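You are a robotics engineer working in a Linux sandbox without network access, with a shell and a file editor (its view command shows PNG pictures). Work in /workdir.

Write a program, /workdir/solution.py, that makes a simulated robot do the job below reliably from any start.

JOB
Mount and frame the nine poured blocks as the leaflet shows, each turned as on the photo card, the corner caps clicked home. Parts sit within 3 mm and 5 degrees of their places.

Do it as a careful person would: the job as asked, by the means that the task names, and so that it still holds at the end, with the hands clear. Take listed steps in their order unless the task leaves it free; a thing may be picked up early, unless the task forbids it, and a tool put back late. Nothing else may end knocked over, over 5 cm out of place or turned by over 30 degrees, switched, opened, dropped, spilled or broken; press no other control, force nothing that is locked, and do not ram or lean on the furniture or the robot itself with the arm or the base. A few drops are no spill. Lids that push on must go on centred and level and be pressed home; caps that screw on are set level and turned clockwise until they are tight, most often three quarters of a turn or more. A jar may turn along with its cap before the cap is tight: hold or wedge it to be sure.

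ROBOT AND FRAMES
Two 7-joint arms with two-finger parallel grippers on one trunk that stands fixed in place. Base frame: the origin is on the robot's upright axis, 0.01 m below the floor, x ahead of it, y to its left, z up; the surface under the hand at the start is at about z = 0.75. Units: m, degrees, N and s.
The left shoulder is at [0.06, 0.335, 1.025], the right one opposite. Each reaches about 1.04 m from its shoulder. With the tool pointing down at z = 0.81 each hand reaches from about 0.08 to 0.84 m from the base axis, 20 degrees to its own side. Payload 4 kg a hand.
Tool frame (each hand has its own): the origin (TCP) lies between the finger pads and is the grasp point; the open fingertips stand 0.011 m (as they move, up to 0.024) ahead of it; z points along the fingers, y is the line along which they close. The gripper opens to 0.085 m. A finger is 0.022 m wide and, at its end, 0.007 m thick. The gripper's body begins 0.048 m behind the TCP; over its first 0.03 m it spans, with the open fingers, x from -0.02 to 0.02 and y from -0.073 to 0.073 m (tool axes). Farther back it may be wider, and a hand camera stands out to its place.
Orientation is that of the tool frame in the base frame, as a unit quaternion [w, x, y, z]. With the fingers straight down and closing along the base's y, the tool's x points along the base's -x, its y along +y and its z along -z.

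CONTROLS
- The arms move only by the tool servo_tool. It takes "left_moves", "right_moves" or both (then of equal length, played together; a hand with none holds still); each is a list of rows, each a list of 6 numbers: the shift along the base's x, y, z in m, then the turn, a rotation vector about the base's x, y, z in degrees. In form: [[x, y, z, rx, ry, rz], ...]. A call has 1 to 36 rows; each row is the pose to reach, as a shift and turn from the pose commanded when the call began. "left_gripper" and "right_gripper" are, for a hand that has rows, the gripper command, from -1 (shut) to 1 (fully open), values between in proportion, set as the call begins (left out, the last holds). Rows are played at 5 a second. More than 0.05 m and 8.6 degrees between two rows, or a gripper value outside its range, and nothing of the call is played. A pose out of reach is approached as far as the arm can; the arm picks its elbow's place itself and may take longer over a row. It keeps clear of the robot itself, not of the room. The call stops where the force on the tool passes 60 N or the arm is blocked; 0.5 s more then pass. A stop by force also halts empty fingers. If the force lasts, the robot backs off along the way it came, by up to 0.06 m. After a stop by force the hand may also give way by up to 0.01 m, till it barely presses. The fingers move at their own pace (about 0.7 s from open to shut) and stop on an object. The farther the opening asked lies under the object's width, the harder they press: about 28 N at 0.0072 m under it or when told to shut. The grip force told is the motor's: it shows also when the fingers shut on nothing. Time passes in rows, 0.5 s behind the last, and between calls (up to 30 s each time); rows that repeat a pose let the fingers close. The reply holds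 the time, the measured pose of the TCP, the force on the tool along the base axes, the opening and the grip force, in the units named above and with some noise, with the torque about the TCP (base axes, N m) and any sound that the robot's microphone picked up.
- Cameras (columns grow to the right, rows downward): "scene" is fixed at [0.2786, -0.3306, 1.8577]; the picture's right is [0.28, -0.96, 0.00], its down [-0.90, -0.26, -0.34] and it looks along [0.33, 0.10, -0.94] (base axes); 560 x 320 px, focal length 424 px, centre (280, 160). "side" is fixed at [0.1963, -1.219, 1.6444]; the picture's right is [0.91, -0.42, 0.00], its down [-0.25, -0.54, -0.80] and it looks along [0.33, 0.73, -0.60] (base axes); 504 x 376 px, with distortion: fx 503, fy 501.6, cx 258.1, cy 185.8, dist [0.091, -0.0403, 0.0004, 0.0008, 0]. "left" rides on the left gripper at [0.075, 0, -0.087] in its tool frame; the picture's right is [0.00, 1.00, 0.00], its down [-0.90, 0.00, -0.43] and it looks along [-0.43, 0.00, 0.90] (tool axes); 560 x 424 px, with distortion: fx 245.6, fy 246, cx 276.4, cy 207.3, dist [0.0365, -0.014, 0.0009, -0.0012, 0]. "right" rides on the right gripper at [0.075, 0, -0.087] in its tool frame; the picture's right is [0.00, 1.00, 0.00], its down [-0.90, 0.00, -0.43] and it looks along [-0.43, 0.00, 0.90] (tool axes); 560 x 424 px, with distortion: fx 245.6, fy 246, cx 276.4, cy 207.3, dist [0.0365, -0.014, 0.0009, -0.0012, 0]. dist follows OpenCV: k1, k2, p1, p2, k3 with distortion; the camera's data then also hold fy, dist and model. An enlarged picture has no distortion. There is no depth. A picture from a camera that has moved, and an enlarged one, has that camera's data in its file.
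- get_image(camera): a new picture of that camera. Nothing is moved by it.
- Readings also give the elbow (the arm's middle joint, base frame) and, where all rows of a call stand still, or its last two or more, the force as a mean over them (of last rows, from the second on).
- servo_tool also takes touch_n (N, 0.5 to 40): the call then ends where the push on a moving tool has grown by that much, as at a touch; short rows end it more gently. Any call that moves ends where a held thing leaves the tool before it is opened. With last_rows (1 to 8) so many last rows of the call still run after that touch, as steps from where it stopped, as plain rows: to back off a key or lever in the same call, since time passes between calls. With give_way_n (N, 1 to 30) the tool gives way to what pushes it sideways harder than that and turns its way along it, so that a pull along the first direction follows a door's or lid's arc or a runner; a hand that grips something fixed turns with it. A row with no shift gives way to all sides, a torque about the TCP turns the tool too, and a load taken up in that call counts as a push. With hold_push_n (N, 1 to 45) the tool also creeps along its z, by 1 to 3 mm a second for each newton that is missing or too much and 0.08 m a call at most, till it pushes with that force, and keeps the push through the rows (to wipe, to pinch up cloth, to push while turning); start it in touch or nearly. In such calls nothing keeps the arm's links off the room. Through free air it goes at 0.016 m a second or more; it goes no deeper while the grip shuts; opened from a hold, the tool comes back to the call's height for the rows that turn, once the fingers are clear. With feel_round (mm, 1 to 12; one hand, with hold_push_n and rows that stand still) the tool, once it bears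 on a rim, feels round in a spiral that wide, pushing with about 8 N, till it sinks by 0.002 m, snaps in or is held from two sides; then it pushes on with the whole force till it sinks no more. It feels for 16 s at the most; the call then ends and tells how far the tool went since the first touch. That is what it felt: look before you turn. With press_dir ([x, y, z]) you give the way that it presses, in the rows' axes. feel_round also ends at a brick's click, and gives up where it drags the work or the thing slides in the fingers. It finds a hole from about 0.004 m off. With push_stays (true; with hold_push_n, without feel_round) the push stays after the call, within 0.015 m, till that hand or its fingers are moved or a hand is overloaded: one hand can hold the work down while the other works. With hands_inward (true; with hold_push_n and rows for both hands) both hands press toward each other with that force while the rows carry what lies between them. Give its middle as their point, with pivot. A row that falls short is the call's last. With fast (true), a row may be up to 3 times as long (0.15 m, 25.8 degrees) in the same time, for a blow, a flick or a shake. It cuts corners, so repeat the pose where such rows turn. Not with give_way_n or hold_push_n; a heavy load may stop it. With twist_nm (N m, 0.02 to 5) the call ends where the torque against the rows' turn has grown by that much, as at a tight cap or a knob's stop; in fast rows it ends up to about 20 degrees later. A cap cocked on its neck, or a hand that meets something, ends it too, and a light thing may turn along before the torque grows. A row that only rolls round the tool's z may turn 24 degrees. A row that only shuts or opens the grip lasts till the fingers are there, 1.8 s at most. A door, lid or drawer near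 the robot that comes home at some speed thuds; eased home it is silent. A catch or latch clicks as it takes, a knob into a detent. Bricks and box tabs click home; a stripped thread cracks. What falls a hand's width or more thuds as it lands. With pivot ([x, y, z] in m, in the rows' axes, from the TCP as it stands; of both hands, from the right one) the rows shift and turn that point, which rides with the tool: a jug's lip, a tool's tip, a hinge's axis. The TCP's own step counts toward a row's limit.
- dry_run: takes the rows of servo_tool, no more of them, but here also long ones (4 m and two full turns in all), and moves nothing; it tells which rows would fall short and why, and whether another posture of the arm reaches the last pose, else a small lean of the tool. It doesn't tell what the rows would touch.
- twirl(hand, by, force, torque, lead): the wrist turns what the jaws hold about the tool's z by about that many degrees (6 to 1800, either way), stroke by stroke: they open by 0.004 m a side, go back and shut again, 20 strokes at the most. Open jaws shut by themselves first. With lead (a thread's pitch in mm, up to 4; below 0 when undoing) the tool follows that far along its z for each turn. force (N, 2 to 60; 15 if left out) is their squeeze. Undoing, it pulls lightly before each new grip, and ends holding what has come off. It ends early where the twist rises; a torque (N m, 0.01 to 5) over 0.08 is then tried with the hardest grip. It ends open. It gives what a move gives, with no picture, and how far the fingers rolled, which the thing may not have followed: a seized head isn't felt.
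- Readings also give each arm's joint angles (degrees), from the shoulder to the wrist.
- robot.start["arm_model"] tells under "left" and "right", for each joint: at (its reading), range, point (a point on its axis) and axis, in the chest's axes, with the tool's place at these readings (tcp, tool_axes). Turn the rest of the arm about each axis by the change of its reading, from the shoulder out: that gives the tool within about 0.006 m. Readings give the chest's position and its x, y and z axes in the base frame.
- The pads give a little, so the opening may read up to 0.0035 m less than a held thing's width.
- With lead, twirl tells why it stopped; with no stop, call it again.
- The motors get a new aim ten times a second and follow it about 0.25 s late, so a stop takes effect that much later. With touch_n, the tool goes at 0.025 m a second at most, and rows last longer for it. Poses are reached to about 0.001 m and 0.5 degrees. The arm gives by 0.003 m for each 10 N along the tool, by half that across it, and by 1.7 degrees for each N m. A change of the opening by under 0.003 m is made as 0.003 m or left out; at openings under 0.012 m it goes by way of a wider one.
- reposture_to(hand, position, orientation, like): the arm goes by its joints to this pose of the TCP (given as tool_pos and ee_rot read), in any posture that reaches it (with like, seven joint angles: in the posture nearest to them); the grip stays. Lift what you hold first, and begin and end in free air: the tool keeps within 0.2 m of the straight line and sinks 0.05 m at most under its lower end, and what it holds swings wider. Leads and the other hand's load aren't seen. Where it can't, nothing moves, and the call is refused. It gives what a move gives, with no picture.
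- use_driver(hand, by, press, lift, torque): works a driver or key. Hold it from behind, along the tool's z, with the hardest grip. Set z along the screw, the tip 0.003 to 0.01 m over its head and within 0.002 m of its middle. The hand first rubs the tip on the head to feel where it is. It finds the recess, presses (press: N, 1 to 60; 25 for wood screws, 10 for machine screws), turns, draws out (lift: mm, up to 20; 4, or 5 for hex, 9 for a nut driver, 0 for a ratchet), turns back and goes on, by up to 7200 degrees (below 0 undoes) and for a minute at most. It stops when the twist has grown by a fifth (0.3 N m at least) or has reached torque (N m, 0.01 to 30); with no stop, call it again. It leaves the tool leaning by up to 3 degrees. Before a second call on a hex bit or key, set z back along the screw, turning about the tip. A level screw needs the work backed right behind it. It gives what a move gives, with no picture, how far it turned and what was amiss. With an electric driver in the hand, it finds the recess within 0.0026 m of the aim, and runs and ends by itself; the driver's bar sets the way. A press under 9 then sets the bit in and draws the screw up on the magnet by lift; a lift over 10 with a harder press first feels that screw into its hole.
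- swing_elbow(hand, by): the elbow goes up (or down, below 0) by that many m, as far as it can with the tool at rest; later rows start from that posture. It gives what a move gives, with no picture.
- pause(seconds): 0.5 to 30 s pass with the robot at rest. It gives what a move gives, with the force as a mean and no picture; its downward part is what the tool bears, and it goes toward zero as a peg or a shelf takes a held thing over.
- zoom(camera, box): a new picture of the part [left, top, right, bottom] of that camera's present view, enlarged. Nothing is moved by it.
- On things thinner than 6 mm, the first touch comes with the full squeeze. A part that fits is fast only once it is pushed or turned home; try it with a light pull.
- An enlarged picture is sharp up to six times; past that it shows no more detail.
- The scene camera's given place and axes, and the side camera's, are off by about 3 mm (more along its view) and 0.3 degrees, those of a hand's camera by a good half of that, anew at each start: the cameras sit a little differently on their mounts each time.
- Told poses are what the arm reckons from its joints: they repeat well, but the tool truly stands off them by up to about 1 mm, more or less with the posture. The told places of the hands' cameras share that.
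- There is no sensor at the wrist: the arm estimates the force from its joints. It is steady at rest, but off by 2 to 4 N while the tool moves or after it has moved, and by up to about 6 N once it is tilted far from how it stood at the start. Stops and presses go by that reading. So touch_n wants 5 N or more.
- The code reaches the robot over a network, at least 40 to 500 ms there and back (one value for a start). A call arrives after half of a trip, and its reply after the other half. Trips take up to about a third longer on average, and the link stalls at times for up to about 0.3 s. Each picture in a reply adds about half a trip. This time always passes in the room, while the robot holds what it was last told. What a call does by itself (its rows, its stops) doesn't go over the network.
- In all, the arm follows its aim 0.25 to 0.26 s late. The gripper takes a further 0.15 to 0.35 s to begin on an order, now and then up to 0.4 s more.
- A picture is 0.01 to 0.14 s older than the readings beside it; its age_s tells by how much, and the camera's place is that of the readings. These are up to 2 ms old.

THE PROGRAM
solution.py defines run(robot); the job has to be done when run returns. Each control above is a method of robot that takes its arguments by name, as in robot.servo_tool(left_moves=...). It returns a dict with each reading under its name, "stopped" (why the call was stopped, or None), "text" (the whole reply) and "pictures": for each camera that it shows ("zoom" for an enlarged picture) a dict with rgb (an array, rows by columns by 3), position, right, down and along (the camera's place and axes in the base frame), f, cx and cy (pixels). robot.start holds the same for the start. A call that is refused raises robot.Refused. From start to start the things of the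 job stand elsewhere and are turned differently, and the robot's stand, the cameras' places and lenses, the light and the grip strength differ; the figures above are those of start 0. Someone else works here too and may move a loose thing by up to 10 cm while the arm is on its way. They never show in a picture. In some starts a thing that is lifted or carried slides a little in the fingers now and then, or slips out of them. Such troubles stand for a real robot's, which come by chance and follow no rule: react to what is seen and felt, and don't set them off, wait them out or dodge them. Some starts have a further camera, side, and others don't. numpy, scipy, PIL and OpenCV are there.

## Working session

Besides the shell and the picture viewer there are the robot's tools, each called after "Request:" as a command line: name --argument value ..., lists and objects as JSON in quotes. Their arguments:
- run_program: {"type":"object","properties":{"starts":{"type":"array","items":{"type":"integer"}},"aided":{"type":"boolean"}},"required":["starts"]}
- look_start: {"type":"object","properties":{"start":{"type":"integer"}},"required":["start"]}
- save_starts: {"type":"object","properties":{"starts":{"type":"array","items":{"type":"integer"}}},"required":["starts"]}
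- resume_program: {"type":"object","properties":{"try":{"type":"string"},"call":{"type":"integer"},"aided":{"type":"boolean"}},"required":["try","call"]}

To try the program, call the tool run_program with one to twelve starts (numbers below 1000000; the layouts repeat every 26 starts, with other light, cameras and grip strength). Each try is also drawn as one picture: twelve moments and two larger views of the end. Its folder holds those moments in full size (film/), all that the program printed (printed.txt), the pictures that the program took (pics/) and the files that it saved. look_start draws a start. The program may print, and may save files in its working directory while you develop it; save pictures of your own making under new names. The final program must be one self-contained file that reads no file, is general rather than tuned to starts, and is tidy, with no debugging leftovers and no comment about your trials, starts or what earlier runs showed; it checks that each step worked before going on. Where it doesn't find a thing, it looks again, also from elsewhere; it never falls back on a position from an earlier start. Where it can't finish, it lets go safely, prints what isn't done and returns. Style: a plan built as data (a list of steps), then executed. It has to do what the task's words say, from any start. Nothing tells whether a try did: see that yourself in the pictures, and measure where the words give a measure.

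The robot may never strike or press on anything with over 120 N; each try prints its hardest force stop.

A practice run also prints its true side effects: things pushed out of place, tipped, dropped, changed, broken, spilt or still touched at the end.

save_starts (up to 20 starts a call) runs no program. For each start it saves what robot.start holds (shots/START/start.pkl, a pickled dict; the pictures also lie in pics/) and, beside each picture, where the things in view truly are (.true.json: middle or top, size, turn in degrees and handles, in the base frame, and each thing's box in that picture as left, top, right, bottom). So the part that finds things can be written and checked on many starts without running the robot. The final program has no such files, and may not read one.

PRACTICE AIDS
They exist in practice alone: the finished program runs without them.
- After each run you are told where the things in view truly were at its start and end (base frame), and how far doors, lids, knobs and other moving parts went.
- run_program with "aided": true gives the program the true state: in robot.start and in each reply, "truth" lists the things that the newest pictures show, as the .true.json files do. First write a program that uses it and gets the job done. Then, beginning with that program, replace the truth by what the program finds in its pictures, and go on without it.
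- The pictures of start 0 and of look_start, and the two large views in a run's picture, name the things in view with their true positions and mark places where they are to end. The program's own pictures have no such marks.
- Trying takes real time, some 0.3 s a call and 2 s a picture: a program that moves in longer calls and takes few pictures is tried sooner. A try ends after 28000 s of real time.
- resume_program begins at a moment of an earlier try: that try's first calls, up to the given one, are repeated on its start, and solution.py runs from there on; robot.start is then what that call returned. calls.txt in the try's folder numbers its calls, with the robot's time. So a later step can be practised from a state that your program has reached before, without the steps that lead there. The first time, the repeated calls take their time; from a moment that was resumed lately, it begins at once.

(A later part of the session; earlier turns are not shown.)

View /tmp/m.png

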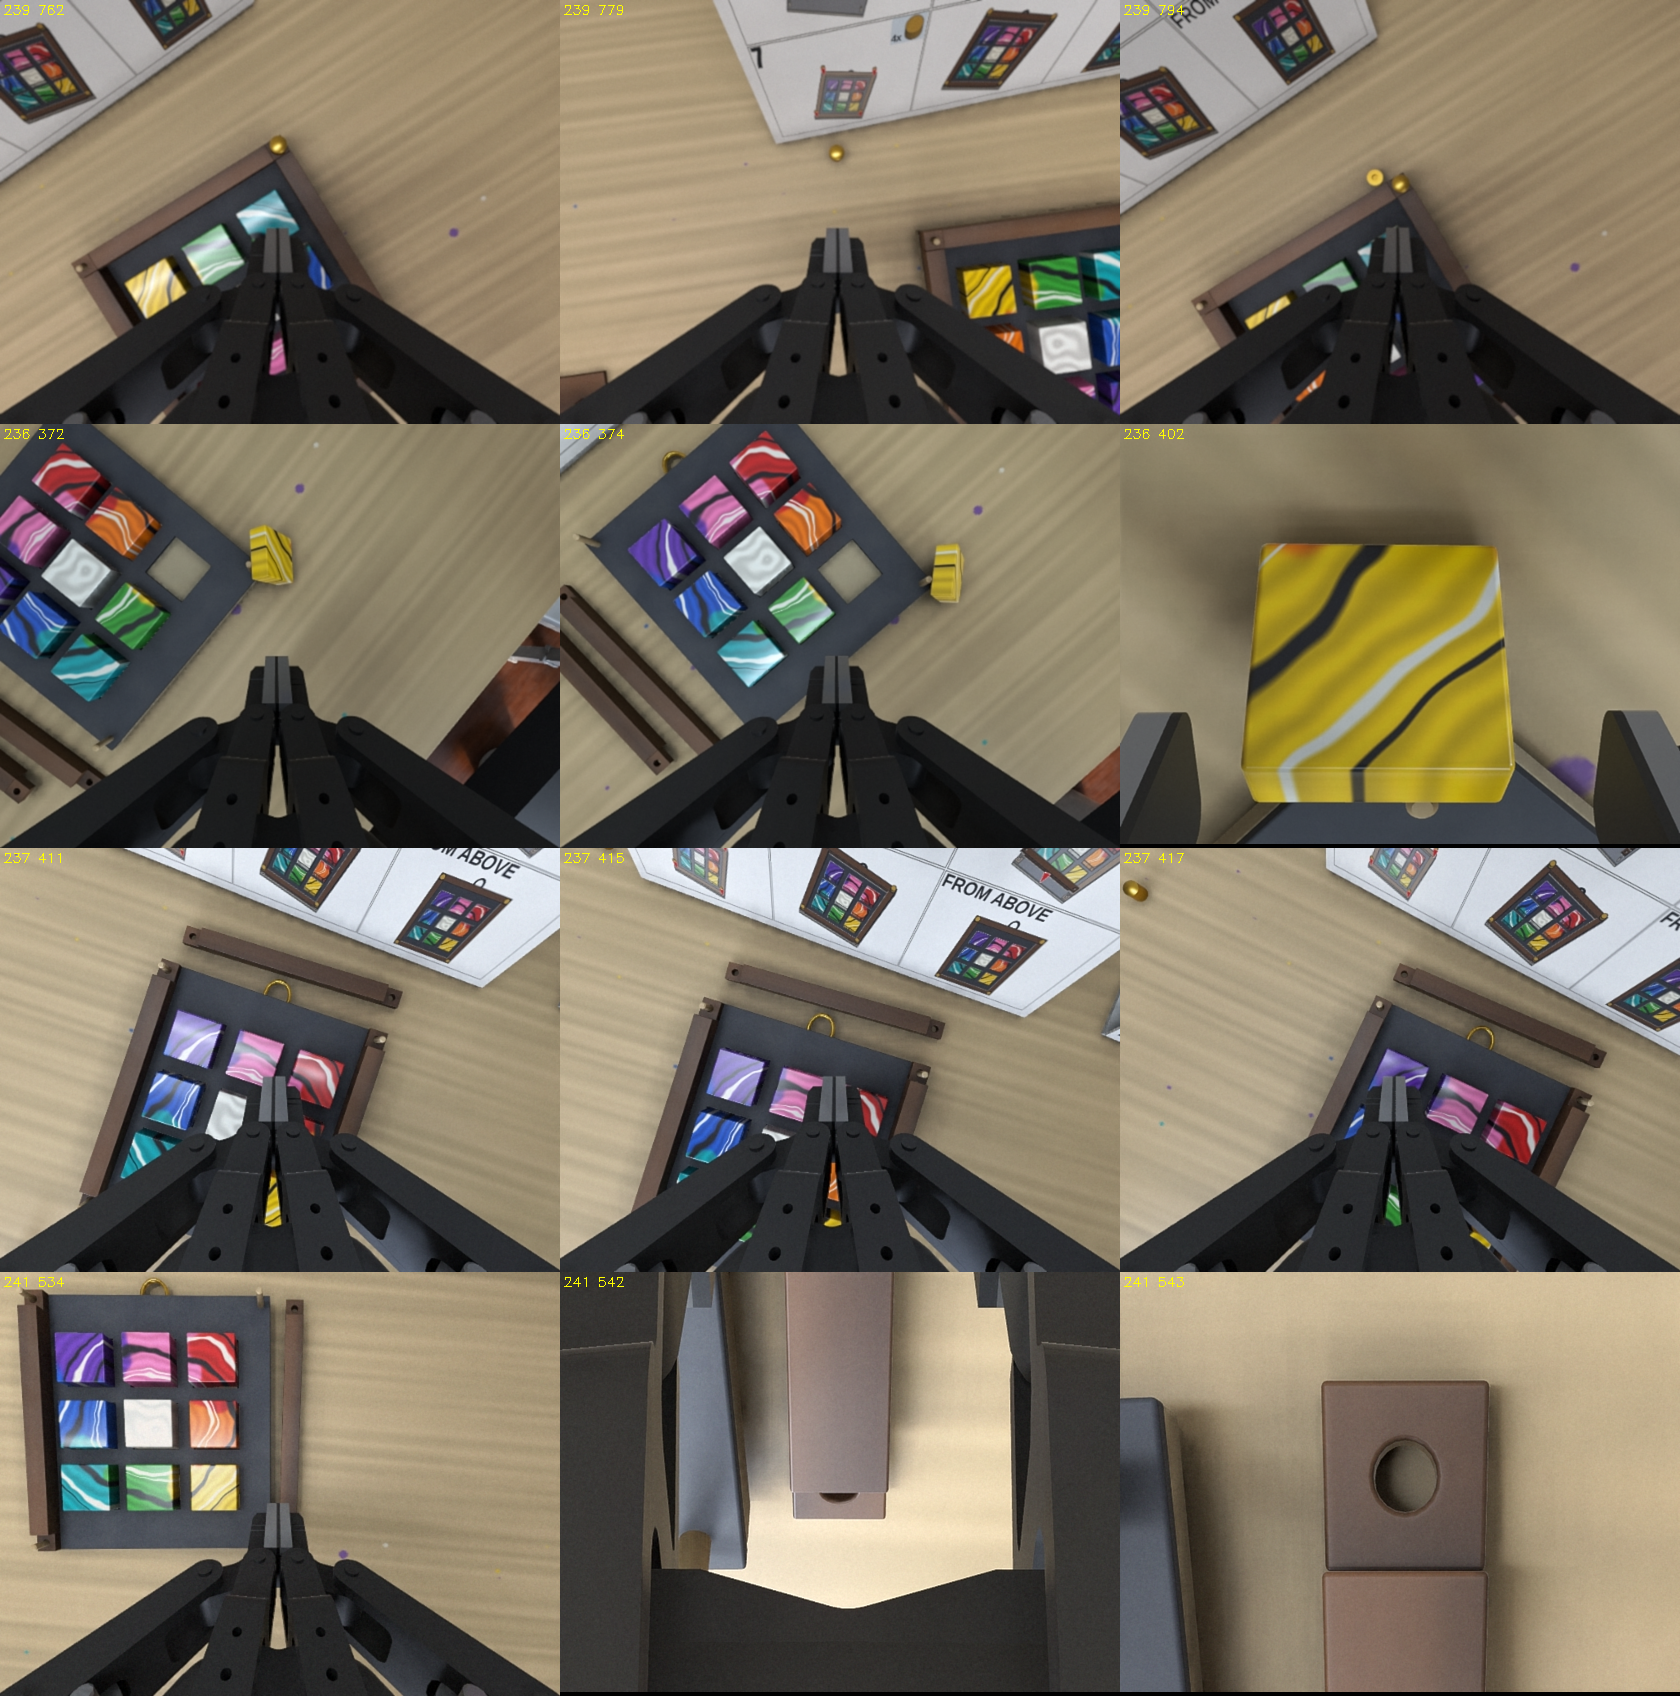

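```bash
cd /workdir && wc -l src/*.py && cat src/p6_job.py
```

```text
   462 src/p1_base.py
    65 src/p2_card.py
   303 src/p2_parts.py
   142 src/p3_rig.py
   196 src/p4_plan.py
   408 src/p5_bench.py
   596 src/p6_job.py
    54 src/p7_run.py
  2226 total
# ---------------------------------------------------------------- handling

ENTRY = {"block": POCKET_DEPTH, "long rail": PIN_TOP - BOARD[2], "short rail": PIN_TOP - BOARD[2] - 0.007,
         "cap": PIN_TOP - BOARD[2] - 0.014}     # how far above its seat a part begins to engage
SEATED = {"block": 0.0014, "long rail": 0.0022, "short rail": 0.0013, "cap": 0.0045}   # a cap before its press
HOVER = {"block": 0.042, "long rail": 0.052, "short rail": 0.052, "cap": 0.052}    # over the table


class Job(Bench):
    """The actions that the plan's steps name."""

    # -- choosing how

    def grasp_costs(self, part, poses, gaps=(0.016, 0.01, 0.005), grasps=None):
        """The cost of each grasp (poses, hands, grasps), and the widest opening that has room (poses, grasps)."""
        terrain = self.terrain(part)
        tight, roomy = terrain.widened(0.001), terrain.widened(0.004)
        tools = np.asarray(poses)[:, None] @ (GRASPS[part.kind] if grasps is None else grasps)
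        penalty, widest = np.full(tools.shape[:2], np.inf), np.zeros(tools.shape[:2])
        for rank, opening in enumerate(SIZE[part.kind][1] + np.array(gaps)):
            points = hand_points(opening)
            in_table = (tools[..., 2, :3] @ points.T + tools[..., 2, 3:]).min(-1) < min(self.level.values()) - 0.001
            cost = np.where((tight.clearance(tools, points, self.table) < 0.0003) | in_table, np.inf,
                            0.3 * rank + 1.0 * (roomy.clearance(tools, points, self.table) < 0.0003))
            widest[cost < penalty] = opening
            penalty = np.minimum(penalty, cost)
        for earlier in self.tried:      # what didn't work is best tried another way
            change = inverse(earlier) @ tools
            penalty += 0.5 * ((np.linalg.norm(change[..., :3, 3], axis=-1) < 0.01) & (np.trace(change, 0, -2, -1) > 3.85))
        return np.stack([strain(hand, tools) + penalty for hand in HANDS], axis=1), widest

    def stops(self, part, reserved=(), room=0.028):
        """Poses on free stretches of the table, outside the reserved boxes, where a part may be set down."""
        taken = self.terrain(part).with_boxes(reserved, self.table).widened(room)
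        tall = Terrain(np.float32(self.fixtures.heights > 0.04)).widened(0.12)
        yaws = range(0, TURNS[part.kind], 15)
        spots = grid(np.arange(0.3, 0.8, 0.025), np.arange(-0.6, 0.6, 0.025), self.table).reshape(-1, 3)
        poses = np.array([frame(spot, yaw) for spot in spots for yaw in yaws])
        footprint = underside(SIZE[part.kind], spacing=0.03)
        return poses[(taken.clearance(poses, footprint, self.table) > 0) & (tall.clearance(poses, footprint, self.table) > 0)]

    def route(self, part, seat):
        """(cost, first transfer) of the easiest way to bring a part to its seat, with up to two stops."""
        seats = seatings(part.kind, seat)
        (first,), (openings,) = self.grasp_costs(part, [part.pose])
        last, _ = self.grasp_costs(part, [at_height(self.board, self.table) @ s for s in seats], [0.005])
        total, stops = first + last, []
        if total.min() > 4:
            stops = self.stops(part)
        if len(stops):
            midway = strains(part.kind, stops, 0.012)
            detour = sum(np.linalg.norm((stops - end)[:, :2, 3], axis=1) for end in (part.pose, self.board @ seat))
            onward = np.full(len(stops), np.inf)
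            for _ in range(2):
                finish = np.minimum(last.min(0), (midway + onward[:, None, None]).min(0))
                onward = (midway + finish).min((1, 2)) + 3 + 2 * detour
            total = np.concatenate([total, first + midway + onward[:, None, None]])
        total[:, 1 - HANDS.index(self.hand)] += 0.1
        end, hand, grasp = np.unravel_index(total.argmin(), total.shape)
        target = {"seat": seats[end]} if end < len(seats) else {"stop": stops[end - len(seats)]}
        return total.min(), Transfer(HANDS[hand], GRASPS[part.kind][grasp], openings[grasp], **target)

    # -- taking and leaving

    def doubt(self, part, reason):
        part.quality = 0.0
        self.phantoms.append((part.kind, part.flat, part.pose))
        raise Trouble(reason)

    def confirm(self, part):
        """Measures a lying part from where the hand is; it must lie where and as it was thought to."""
        views = self.close_views(part, part.pose)
        level = part.flat or part.kind == "cap"
        slack = np.multiply(LYING if level else TUMBLED, [0.5, 0.5, 0.5, 0.7, 0.7, 0.3])
        turned, fit = part.turned, self.measure(part, part.pose, STILL if level else slack, slack, views)
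        for other, yaw in ATTITUDES.get(part.kind, [(turned, 0)]) if fit.share < 0.85 else ():
            trial = fit_part(views, part.kind, part.pose @ frame(yaw=yaw), np.r_[slack[:5], 15 if other == 1 else 3],
                             (0.004, 0.002, 0.001), self.blockers(part), other)
            if trial.share > fit.share + 0.1 * (other != turned):
                turned, fit = other, trial
        if part.kind == "cap" and turned != 1:
            turned = 2 * shows_hole(views[0], fit.pose)
        print("   confirm", turned, round(fit.share, 2), fit.count, (to_twist(inverse(part.pose) @ fit.pose) * 1000).round(1))  #D
        if not fit.good(0.6) or (part.kind == "block" and shows_other_tile(views[0], fit.pose, self.tiles, part.tile)):
            self.doubt(part, "it isn't where it was")
        changed = turned != part.turned or abs(wrap(yaw_of(fit.pose) - yaw_of(part.pose))) > 15
        part.pose, part.turned = fit.pose, turned
        if changed:
            raise Trouble("it lies another way round")

    def pick(self, part, transfer):
        self.use(transfer.hand)
        hand, width = self.hand, part.width
        if part.flat:
            part.pose = at_height(part.pose, self.level[hand])
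        self.tried.append(part.pose @ transfer.grasp)
        self.travel(part.pose @ shifted(transfer.grasp, UP * 0.045), transfer.opening)
        self.confirm(part)
        target, up = part.pose @ transfer.grasp, part.pose[:3, 2]
        self.rig.move(hand, shifted(target, up * 0.022), step=0.01)
        self.rig.move(hand, shifted(target, up * 0.003), target, step=0.004, rest=2, touch_n=8)
        if (self.tool() - target)[:3, 3] @ up > 0.002:
            self.doubt(part, "the fingers met something")
        self.rig.rest(hand, 7, width - 0.009)
        if not -0.005 < self.rig.opening(hand) - width < 0.002:
            self.doubt(part, "the fingers didn't close on it")
        error = inverse(self.tool()) @ target
        self.held, self.phantoms = part, [phantom for phantom in self.phantoms if apart(phantom[2], part.pose) > 0.03]
        self.in_hand = from_twist(to_twist(error) * [1, 0, 1, 0, 1, 0]) @ inverse(transfer.grasp)
        print("   grip", self.rig.opening(hand), self.rig.reply[hand + "_grip_force"], (to_twist(error) * 1000).round(1))  #D

    def measure_held(self):
        """Measures how the part sits in the fingers; tells how far that is from what was assumed."""
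        part, assumed = self.held, self.tool() @ self.in_hand
        closing = abs(self.in_hand[1, :3]) > 0.4
        fit = self.measure(part, assumed, [0.001, 0.001, 0.0003, 0.3, 0.3, 0.5],
                           np.r_[0.0015, 0.0015, 0.004, np.where(closing, 4, 1)])
        print("   held", round(fit.share, 2), fit.count, (to_twist(inverse(assumed) @ fit.pose) * 1000).round(1))  #D
        if not fit.good(0.5, 12):
            raise Trouble("it can't be made out in the fingers")
        self.in_hand = inverse(self.tool()) @ fit.pose
        return np.linalg.norm(part.corners(pose=fit.pose) - part.corners(pose=assumed), axis=1).max()

    def release(self):
        part, hand = self.held, self.hand
        part.pose, self.held = self.tool() @ self.in_hand, None
        self.rig.play(hand, [at_height(self.rig.aim[hand], self.tool()[2, 3])] * 6, part.width + 0.005)
        self.rig.lift(hand, 0.04)

    def set_down(self, pose, reserved=()):
        """Sets the held part down on the table, elsewhere if it meets something there."""
        part, pose = self.held, at_height(pose, self.level[self.hand])
        self.travel(shifted(pose @ inverse(self.in_hand), UP * 0.024))
        try:
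            self.measure_held()
        except Trouble:
            part.quality = 0.0
        if not self.rig.move(self.hand, shifted(pose @ inverse(self.in_hand), UP * 0.008), step=0.004, touch_n=10):
            self.rig.lower(self.hand, 0.015, 6)
        self.check_grip()
        if self.height_over(pose) > 0.006 and len(reserved) < 20:
            return self.let_go([*reserved, (shifted(pose, UP * 0.01), SIZE[part.kind] / 2 + [0.03, 0.03, 0])])
        self.release()
        part.pose, part.flat = frame(np.r_[part.pose[:2, 3], pose[2, 3]], yaw_of(part.pose)), True
        return None

    def let_go(self, reserved=(), near=None):
        """Leaves the hand empty and above the things; its load goes onto the nearest free stretch of table."""
        if self.held is not None:
            stops = self.stops(self.held, reserved)
            stops = np.concatenate([stops @ frame(yaw=turn) for turn in range(0, 360, max(TURNS[self.held.kind], 45))])
            tools = stops @ inverse(self.in_hand)
            ways = tools - (self.tool() if near is None else near)
            cost = strain(self.hand, tools) + 8 * np.linalg.norm(ways[:, :2, 3], axis=1)
            if np.isfinite(cost).any():
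                return self.set_down(stops[cost.argmin()], reserved)
            self.rig.lower(self.hand, self.tool()[2, 3] - self.table, 6, 0.003)
            self.held.quality = 0.0
            self.release()
        elif self.tool()[2, 3] < self.table + 0.06:
            self.rig.rest(self.hand, 5, self.rig.opening(self.hand) + 0.006)
            self.rig.lift(self.hand, 0.05)

    def turn_over(self, part):
        """Takes an overturned block or cap, swings it by most of a quarter turn and lets it settle on the table."""
        (cost,), (openings,) = self.grasp_costs(part, [part.pose])
        turns, leans = np.array(list(itertools.product(range(0, 360, TURNS[part.kind]), LEANS))).T
        wanted = leans + (np.where(turns == 0, 60, -60) if part.turned == 1 else np.where(leans < 15, 77, -77))
        ends = np.clip(wanted, -32, 62)
        cost = cost + np.where((turns % 180 == 0) | (part.turned == 2), (ends / 35) ** 2 + abs(wanted - ends) / 4, np.inf)
        if not np.isfinite(cost.min()):
            return self.dislodge(part)
        hand, choice = np.unravel_index(cost.argmin(), cost.shape)
        grasp, swung = GRASPS[part.kind][choice], finger_pose(UP * 0.006, 0, ends[choice], part.width)
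        swung = shifted(swung, -UP * min(part.corners(pose=swung @ inverse(grasp))[:, 2].min(), 0))
        turned = [frame(yaw=yaw) @ swung for yaw in range(0, 360, max(TURNS[part.kind], 20))]
        poses, points = (self.stops(part, room=0.05)[:, None] @ turned).reshape(-1, 4, 4), hand_points(part.width + 0.014)
        cost = strain(HANDS[hand], poses, 0.01) + 12 * np.linalg.norm((poses - part.pose)[:, :2, 3], axis=1)
        cost[self.terrain(part).widened(0.015).clearance(poses, points, self.table) < 0.015] = np.inf
        cost[self.fixtures.widened(0.03).clearance(poses, points, self.table) < 0.1] = np.inf
        if not np.isfinite(cost).any():
            raise Trouble("there is no room to turn it")
        print("   turn", part.turned, HANDS[hand], leans[choice], np.isfinite(cost).sum(), tool_numbers(HANDS[hand], poses[cost.argmin()]).round(3))  #D
        self.pick(part, Transfer(HANDS[hand], grasp, openings[choice]))
        self.travel(shifted(poses[cost.argmin()], UP * 0.008))
        self.rig.lower(self.hand, 0.018, 6)
        part.quality = 0.0
        return self.release()

    def roll_rail(self, rail):
        """Rolls an overturned rail a quarter turn back by passing it between the hands, which lean apart."""
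        (picking,), (openings,) = self.grasp_costs(rail, [rail.pose])
        if not np.isfinite(picking.min()):
            return self.dislodge(rail)
        before, after = (attitude(rail.kind, rail.turned - 0.5) @ inverse(attitude(rail.kind, rail.turned - k))
                         for k in (0, 1))
        behind = np.array([frame(yaw=turn) @ finger_pose([-0.05, 0, FINGER_GAP[rail.kind]], 0, lean, rail.width)
                           for turn in (0, 180) for lean in LEANS])
        spots = grid(np.arange(0.5, 0.77, 0.03), np.arange(-0.12, 0.13, 0.03), self.table).reshape(-1, 3)
        places = np.array([frame(spot + UP * z, yaw) for spot in spots for z in (0.03, 0.06, 0.1, 0.15) for yaw in (0, 180)])
        terrain = self.terrain(rail).widened(0.02)

        def effort(hand, grasps):
            poses = places[:, None] @ grasps
            fine = (poses[..., 1, 2] * SIDE[hand] < 0) & (terrain.clearance(poses, hand_points(0.04), self.table) > 0.008)
            return np.where(fine, strain(hand, poses, 0.01) + strain(hand, poses @ frame(-UP * 0.07)), np.inf)

        giving = np.array([effort(hand, before @ GRASPS[rail.kind]) for hand in HANDS]) + picking[:, None]
        taking = np.array([effort(hand, after @ behind) for hand in HANDS[::-1]])
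        room = terrain.clearance(places, underside(SIZE[rail.kind], spacing=0.02), self.table)
        cost = giving.min(2) + taking.min(2) + np.where(room > 0.01, 60 * places[:, 2, 3] + 3 * (room < 1), np.inf)
        if not np.isfinite(cost.min()):
            return self.lay_aside(rail, near=frame([0.55, 0, 0]))
        giver, place = np.unravel_index(cost.argmin(), cost.shape)
        choice = giving[giver, place].argmin()
        print("   roll", HANDS[giver], np.isfinite(cost).sum(), places[place, :3, 3], choice, taking[giver, place].argmin())  #D
        self.pick(rail, Transfer(HANDS[giver], GRASPS[rail.kind][choice], openings[choice]))
        self.travel(places[place] @ before @ GRASPS[rail.kind][choice])
        self.measure_held()
        self.hand_over(self.tool() @ self.in_hand @ inverse(before) @ after, behind[taking[giver, place].argmin()])
        return self.let_go()

    def hand_over(self, pose, grasp):
        """The other hand takes the held rail, which it sees at pose, by its other two faces."""
        rail, giver, taker = self.held, self.hand, HANDS[1 - HANDS.index(self.hand)]
        target, width = pose @ grasp, sum(SIZE[rail.kind][1:]) - rail.width
        approach, taken = target @ frame(-UP * 0.07), False
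        if not self.rig.move(taker, within_reach(taker, shifted(approach, UP * 0.16)), approach, opening=0.036):
            self.rig.move(taker, target, step=0.005, rest=2, touch_n=10)
            self.rig.rest(taker, 7, width - 0.009)
            taken = self.rig.opening(taker) > width - 0.005
        self.held, self.hand = None, giver if taken else taker
< truncated lines 243-331 >
... by sway to get it past an edge."""
        start, depth = self.rig.aim[self.hand], max(self.height_over(goal), 0) + 0.005
        if sway:
            circles = [shifted(start, sway * frame(yaw=45 * row)[:3, 0] - UP * min(0.0004 * row, depth - 0.002))
                       for row in range(20)]
            self.rig.play(self.hand, circles + [at_height(start, circles[-1][2, 3])], touch_n=20)
            self.rig.rest(self.hand)
        else:
            self.rig.lower(self.hand, depth, 7)
        self.check_grip()
        print("   down", sway, round(self.height_over(goal) * 1000, 1), self.rig.force(self.hand))  #D
        return self.height_over(goal) < SEATED[self.held.kind]

    def insert(self, seat):
        """Puts the held part into its seat; tells whether it went in."""
        kind, hand = self.held.kind, self.hand
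        self.hover(seat)
        goal = self.board @ seat
        target = goal @ inverse(self.in_hand)
        room = self.terrain().clearance(target, hand_points(SIZE[kind][1] + 0.003), self.table)
        if not reachable(hand, target, -0.006) or room < -0.001:
            raise Trouble("it sits badly in the fingers")
        self.rig.move(hand, shifted(target, UP * (HOVER[kind] - seat[2, 3])), step=0.012)
        self.check_grip()
        if self.engage(goal):
            if kind == "short rail":    # outward against its pins, clear of the long rails' shoulders
                self.rig.move(hand, shifted(self.rig.aim[hand], 0.0017 * unit(self.board[:3, :2] @ seat[:2, 3])), rest=2)
            if self.sink(goal) or self.sink(goal, 0.0016):
                return True
            self.measure_held()
            if self.sink(goal):
                return True
        self.rig.glide(hand, shifted(target, UP * (ENTRY[kind] + 0.012)), step=0.004)
        self.check_grip()
        return False

    def sits(self, part, seat):
        """Whether a look shows the part in its seat."""
        if part.kind == "short rail":
            self.set_board(self.fit_board([self.rig.view(self.hand)], self.board, STILL, (0.003, 0.0015)).pose)
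        goal = self.board @ seat
        views = self.close_views(part, goal)
        fit = self.measure(part, goal, STILL, [0.003, 0.003, 0.003, 3, 3, 2], views)
        error = part.corners(pose=fit.pose) - part.corners(pose=goal)
        print("   sits", round(fit.share, 2), fit.count, (to_twist(inverse(goal) @ fit.pose) * 1000).round(1))  #D
        part.pose = fit.pose
        if part.kind == "block" and shows_other_tile(views[0], fit.pose, self.tiles, part.tile):
            return False
        return fit.good(0.4) and abs(error[:, :2]).max() < 0.0025 and error[:, 2].max() < SEATED[part.kind] + 0.0015

    def reach_over_board(self, pose, opening):
        """Takes the hand to where it looks down on a pose in the board's frame."""
        self.set_board(at_height(self.board, self.level[self.hand]))
        self.travel(drawn_back(shifted(self.board @ pose, UP * 0.045)), opening)

    def easiest(self, poses, shift=(0, 0, 0)):
        """Takes the hand that is best placed for one of the tool poses and for its shift, and gives that pose."""
        moved = frame(shift) @ poses
        cost = np.array([strain(hand, poses) + strain(hand, moved) + 0.4 * (hand != self.hand) for hand in HANDS])
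        cost[:, self.fixtures.clearance(poses, hand_points(0.05), self.table) < -0.02] = np.inf
        if not np.isfinite(cost.min()):
            raise Trouble("it is out of reach")
        hand, number = np.unravel_index(cost.argmin(), cost.shape)
        self.use(HANDS[hand])
        return poses[number]

    def press_home(self, cap):
        """Presses a cap down with the shut fingertips, harder and harder, till it snaps."""
        pose = inverse(self.board) @ self.easiest(poking_poses(apply(cap.pose, UP * SIZE["cap"])))
        hand, snaps = self.hand, self.rig.snaps
        self.reach_over_board(pose, 0.0)
        fit = fit_part(self.close_views(cap, cap.pose), "cap", shifted(cap.pose, UP * 0.0015),
                       [0.003, 0.003, *FIXED[2:]], (0.004, 0.002, 0.001))
        print("   cap", round(fit.share, 2), ((fit.pose - cap.pose)[:2, 3] * 1000).round(1))  #D
        if not fit.good() and self.board_has_moved():
            raise Trouble("the board isn't where it was")
        pose = shifted(self.board @ pose, (fit.pose - cap.pose)[:3, 3] * [1, 1, 0] * fit.good())
        self.travel(shifted(pose, UP * 0.02))
        self.rig.glide(hand, shifted(pose, UP * 0.008), step=0.005, touch_n=8)
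        self.rig.lower(hand, 0.013, 7)
        print("   cap top", round((self.tool() - pose)[2, 3] * 1000, 1), tool_numbers(hand, pose)[3:].round())  #D
        if not -0.003 < (self.tool() - pose)[2, 3] < 0.006:
            cap.seat, cap.quality = None, 0.0
            raise Trouble("it isn't on its pin")
        way = -UP - 0.2 * unit((pose[:3, 3] - SHOULDER[hand]) * [1, 1, 0])      # as the arm gives, this pushes straight down
        for _ in range(16):
            stopped = self.rig.move(hand, shifted(self.rig.aim[hand], 0.003 * way), step=0.0011)
            print("      press", ((self.tool() - pose)[:3, 3] * 1000).round(1), self.rig.force(hand))  #D
            if stopped or self.rig.snaps > snaps or self.rig.force(hand)[2] > 46 or apart(self.tool(), pose) > 0.005:
                break
        self.rig.move(hand, self.tool(), shifted(self.tool(), UP * 0.04), step=0.008, rest=1)
        cap.fast = self.rig.snaps > snaps
        if not cap.fast:
            raise Trouble("it didn't click")

    # -- making room

    def lay_aside(self, part, reserved=(), near=None):
        """Takes a part however it can be taken and lays it down outside the reserved boxes; tells whether it could."""
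        grasps, poorness = makeshift_grasps(part.kind)
        (cost,), (openings,) = self.grasp_costs(part, [part.pose], grasps=grasps)
        hand, choice = np.unravel_index((cost + poorness).argmin(), cost.shape)
        print("   aside", cost[hand, choice], poorness[choice], openings[choice], grasps[choice][:3, 3])  #D
        if not np.isfinite(cost.min()):
            part.quality = 0.0
            return False
        self.pick(part, Transfer(HANDS[hand], grasps[choice], openings[choice]))
        self.let_go(reserved, near)
        return True

    def dislodge(self, part):
        """Moves a part that the usual grasps can't take to where they can."""
        lifted = (not part.flat or part.turned) and self.lay_aside(part)
        if not lifted:
            self.drag(part)

    def drag(self, part):
        """Slides a part into the open with the shut fingertips on its top."""
        size, lying = SIZE[part.kind], frame([*part.pose[:2, 3], self.table], yaw_of(part.pose))
        solid = self.terrain(*self.loose())
        roomy, footprint, options = solid.widened(0.02), apply(lying, underside(size, -0.003, 0.01)), []
        for turn, length in itertools.product(range(0, 360, 15), np.arange(0.03, 0.26, 0.015)):
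            shift = length * frame(yaw=turn)[:3, 0]
            swept = footprint + np.linspace(0, 1, 20)[2:, None, None] * shift
            effort = strains(part.kind, [shifted(lying, shift)], 0.015).min()
            if effort < 3 and not solid.under(swept).any() and not roomy.under(swept[-1]).any():
                in_way = [other for other in self.loose() if other is not part
                          and (other.covers(swept[4:], 0.012) or other.covers(swept[-1], 0.03))]
                options.append((effort + 20 * length + len(in_way), turn, length, shift, in_way))
        if not options:
            self.doubt(part, "it can't be taken")
        *_, shift, in_way = min(options)
        print("   drag", shift, [other.kind for other in in_way])  #D
        for other in in_way:
            self.lay_aside(other, [(shifted(lying, shift * k + UP * size / 2), size / 2) for k in np.linspace(0, 1, 15)])
        top, terrain = apply(part.pose, UP * part.corners(pose=np.eye(4)).max(0)), self.terrain(part).widened(0.001)
        for way in (0, 0.003, 0.006):
            poses = poking_poses(top + way * unit(shift))
            free = terrain.clearance(poses, hand_points(0.0), self.table) > 0
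            if free.sum() > 15:
                break
        pose = inverse(part.pose) @ self.easiest(poses[free] if free.any() else poses, shift)
        self.travel(shifted(part.pose @ pose, UP * 0.045), 0.0)
        self.confirm(part)
        self.rig.move(self.hand, shifted(part.pose @ pose, UP * 0.006), step=0.005, touch_n=8)
        self.rig.lower(self.hand, 0.013, 7)
        part.pose, part.quality = shifted(lying, shift), 0.0
        self.stroke(shift, 0.006)
        self.rig.lift(self.hand, 0.05)

    def stroke(self, shift, depth):
        """Moves the hand along the table while its aim lies that deep under what it bears on."""
        self.rig.move(self.hand, shifted(self.rig.aim[self.hand], -UP * depth), step=0.003, rest=2)
        self.rig.move(self.hand, shifted(self.rig.aim[self.hand], shift), step=0.004, rest=3, touch_n=25)
        print("   dragged", self.rig.force(self.hand))  #D
        self.rig.move(self.hand, self.tool(), step=0.003, rest=2)

    def slide_board(self, shift):
        """Slides the board along the table, by a block in its pocket or by the empty pocket."""
        inward = apply(inverse(self.board), [0, 0, 0])[0] > 0
        empty = (1 if inward else 7) in self.empty_pockets()
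        if empty:
            point = POCKETS[1 if inward else 7] + [0.017 if inward else -0.017, 0, 0.0004]
            grasps = np.array([self.board @ finger_pose(point, 180 * inward, lean, 0.02) for lean in range(0, 25, 5)])
            stroke = shift + unit(shift) * (POCKET / 2 - 0.016)
        else:
            grasps = np.concatenate([part.pose @ GRASPS["block"] for part in self.parts
                                     if part.seat is not None and part.tile in (1, 4, 7)])
            stroke = shift + unit(shift) * 0.001
        ahead = apply(shifted(self.board, shift), underside(BOARD + [0.05, 0, 0]))
        for part in self.loose():
            if part.covers(ahead, 0.002):
                self.lay_aside(part, [(shifted(self.board, shift + UP * BOARD / 2), BOARD / 2 + [0.025, 0, 0])])
        grasp = inverse(self.board) @ self.easiest(grasps, stroke)
        hand, opening = self.hand, 0.02 if empty else SIZE["block"][1] + 0.007
        self.reach_over_board(grasp, opening)
        if not self.sight_board(grasp[:3, 3] * [1, 1, 0] + UP * BOARD[2]) and self.board_has_moved():
            raise Trouble("the board isn't where it was")
        self.travel(shifted(self.board @ grasp, UP * 0.025), opening)
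        self.rig.move(hand, self.board @ grasp, step=0.002, rest=2, touch_n=7)
        if self.tool()[2, 3] - (self.board @ grasp)[2, 3] > 0.0015:
            raise Trouble("the fingers met something")
        if not empty:
            self.rig.rest(hand, 7, SIZE["block"][1] - 0.009)
        before = self.tool()
        self.stroke(stroke, 0.007 if empty else 0.003)
        self.set_board(shifted(self.board, (self.tool() - before)[:3, 3] * [1, 1, 0] - stroke + shift))
        self.rig.play(hand, [shifted(self.tool(), -unit(shift) * 0.001)] * 6, opening)
        self.rig.lift(hand, 0.06)
        if not self.sight_board(grasp[:3, 3] * [1, 1, 0] + UP * BOARD[2]):
            self.find_board()

    # -- the steps

    def get_ready(self, _step):
        for hand in HANDS:
            self.rig.unfold(hand)
        self.hand = HANDS[1]
        self.use(HANDS[0])

    def look_round(self, _step):
        self.find_board()
        self.table = self.board[2, 3]
        self.level = dict.fromkeys(HANDS, self.table)
        self.find_card()
        self.survey()

    def tune_camera(self, step):
        try:
            self.calibrate_hand(step.hand)
        except Trouble:
            self.let_go()
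            self.find_board()
            raise

    def measure_parts(self, _step):
        self.survey(0.02)

    def draw_board_in(self, _step):
        """Draws the board toward the robot just as far as is needed to reach all its seats."""
        def comfortable(board, spare):
            return all(strains(step.kind, [board @ seat for seat in seatings(step.kind, step.seat)], spare).min() < 3
                       for step in make_plan() if step.kind)

        for _ in range(4):
            if comfortable(self.board, 0.008):
                return
            inward = self.board[:3, 0] * -np.sign(self.board[0, 0])
            self.slide_board(next((inward * way for way in np.arange(0.01, 0.3, 0.005)
                                   if comfortable(shifted(self.board, inward * way), 0.018)), inward * 0.1))
        raise Trouble("the board stays out of reach")

    def choose(self, step):
        """The part to take next for a step, and how; those that lie askew or close by the board go first."""
        for remedy in (self.seek, self.dislodge, self.dislodge, None):
            options = [(*self.route(part, step.seat), part) for part in self.find(step.kind, step.tile)]
            ranks = [min(cost, 50) + 100 * part.flat + 50 * apart(part.pose, self.board) for cost, _, part in options]
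            cost, transfer, part = options[np.argmin(ranks)]
            print("  route", round(cost, 1), transfer.hand, tool_numbers(transfer.hand, part.pose @ transfer.grasp).round(3), round(transfer.opening, 3), "stop" if transfer.seat is None else "seat")  #D
            if np.isfinite(cost):
                return part, transfer
            if remedy:
                remedy(part)
        raise Trouble("it can't be taken")

    def mount(self, step):
        """Brings a part to its seat, taking it anew on the way where one grasp can't do it."""
        for _ in range(8):
            if self.mounted(step.seat):
                return
            self.draw_board_in(step)
            overturned = [part for part in self.find(step.kind, step.tile) if part.turned]
            if overturned:
                (self.roll_rail if "rail" in step.kind else self.turn_over)(overturned[0])
                continue
            part, transfer = self.choose(step)
            self.pick(part, transfer)
            if transfer.seat is None:
                self.set_down(transfer.stop)
                continue
            snaps = self.rig.snaps
            if not any(self.insert(transfer.seat) for _ in range(3)):
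                part.quality = 0.0
                raise Trouble("it doesn't go in")
            self.release()
            if part.kind != "cap" and not self.sits(part, transfer.seat):
                part.flat = False
                raise Trouble("it doesn't sit right")
            part.seat, part.fast = transfer.seat, self.rig.snaps > snaps
            self.set_board(self.board)
        raise Trouble("no grasp brings it to its seat")

    def fit_cap(self, step):
        self.mount(step)
        if not self.mounted(step.seat).fast:
            self.press_home(self.mounted(step.seat))
```

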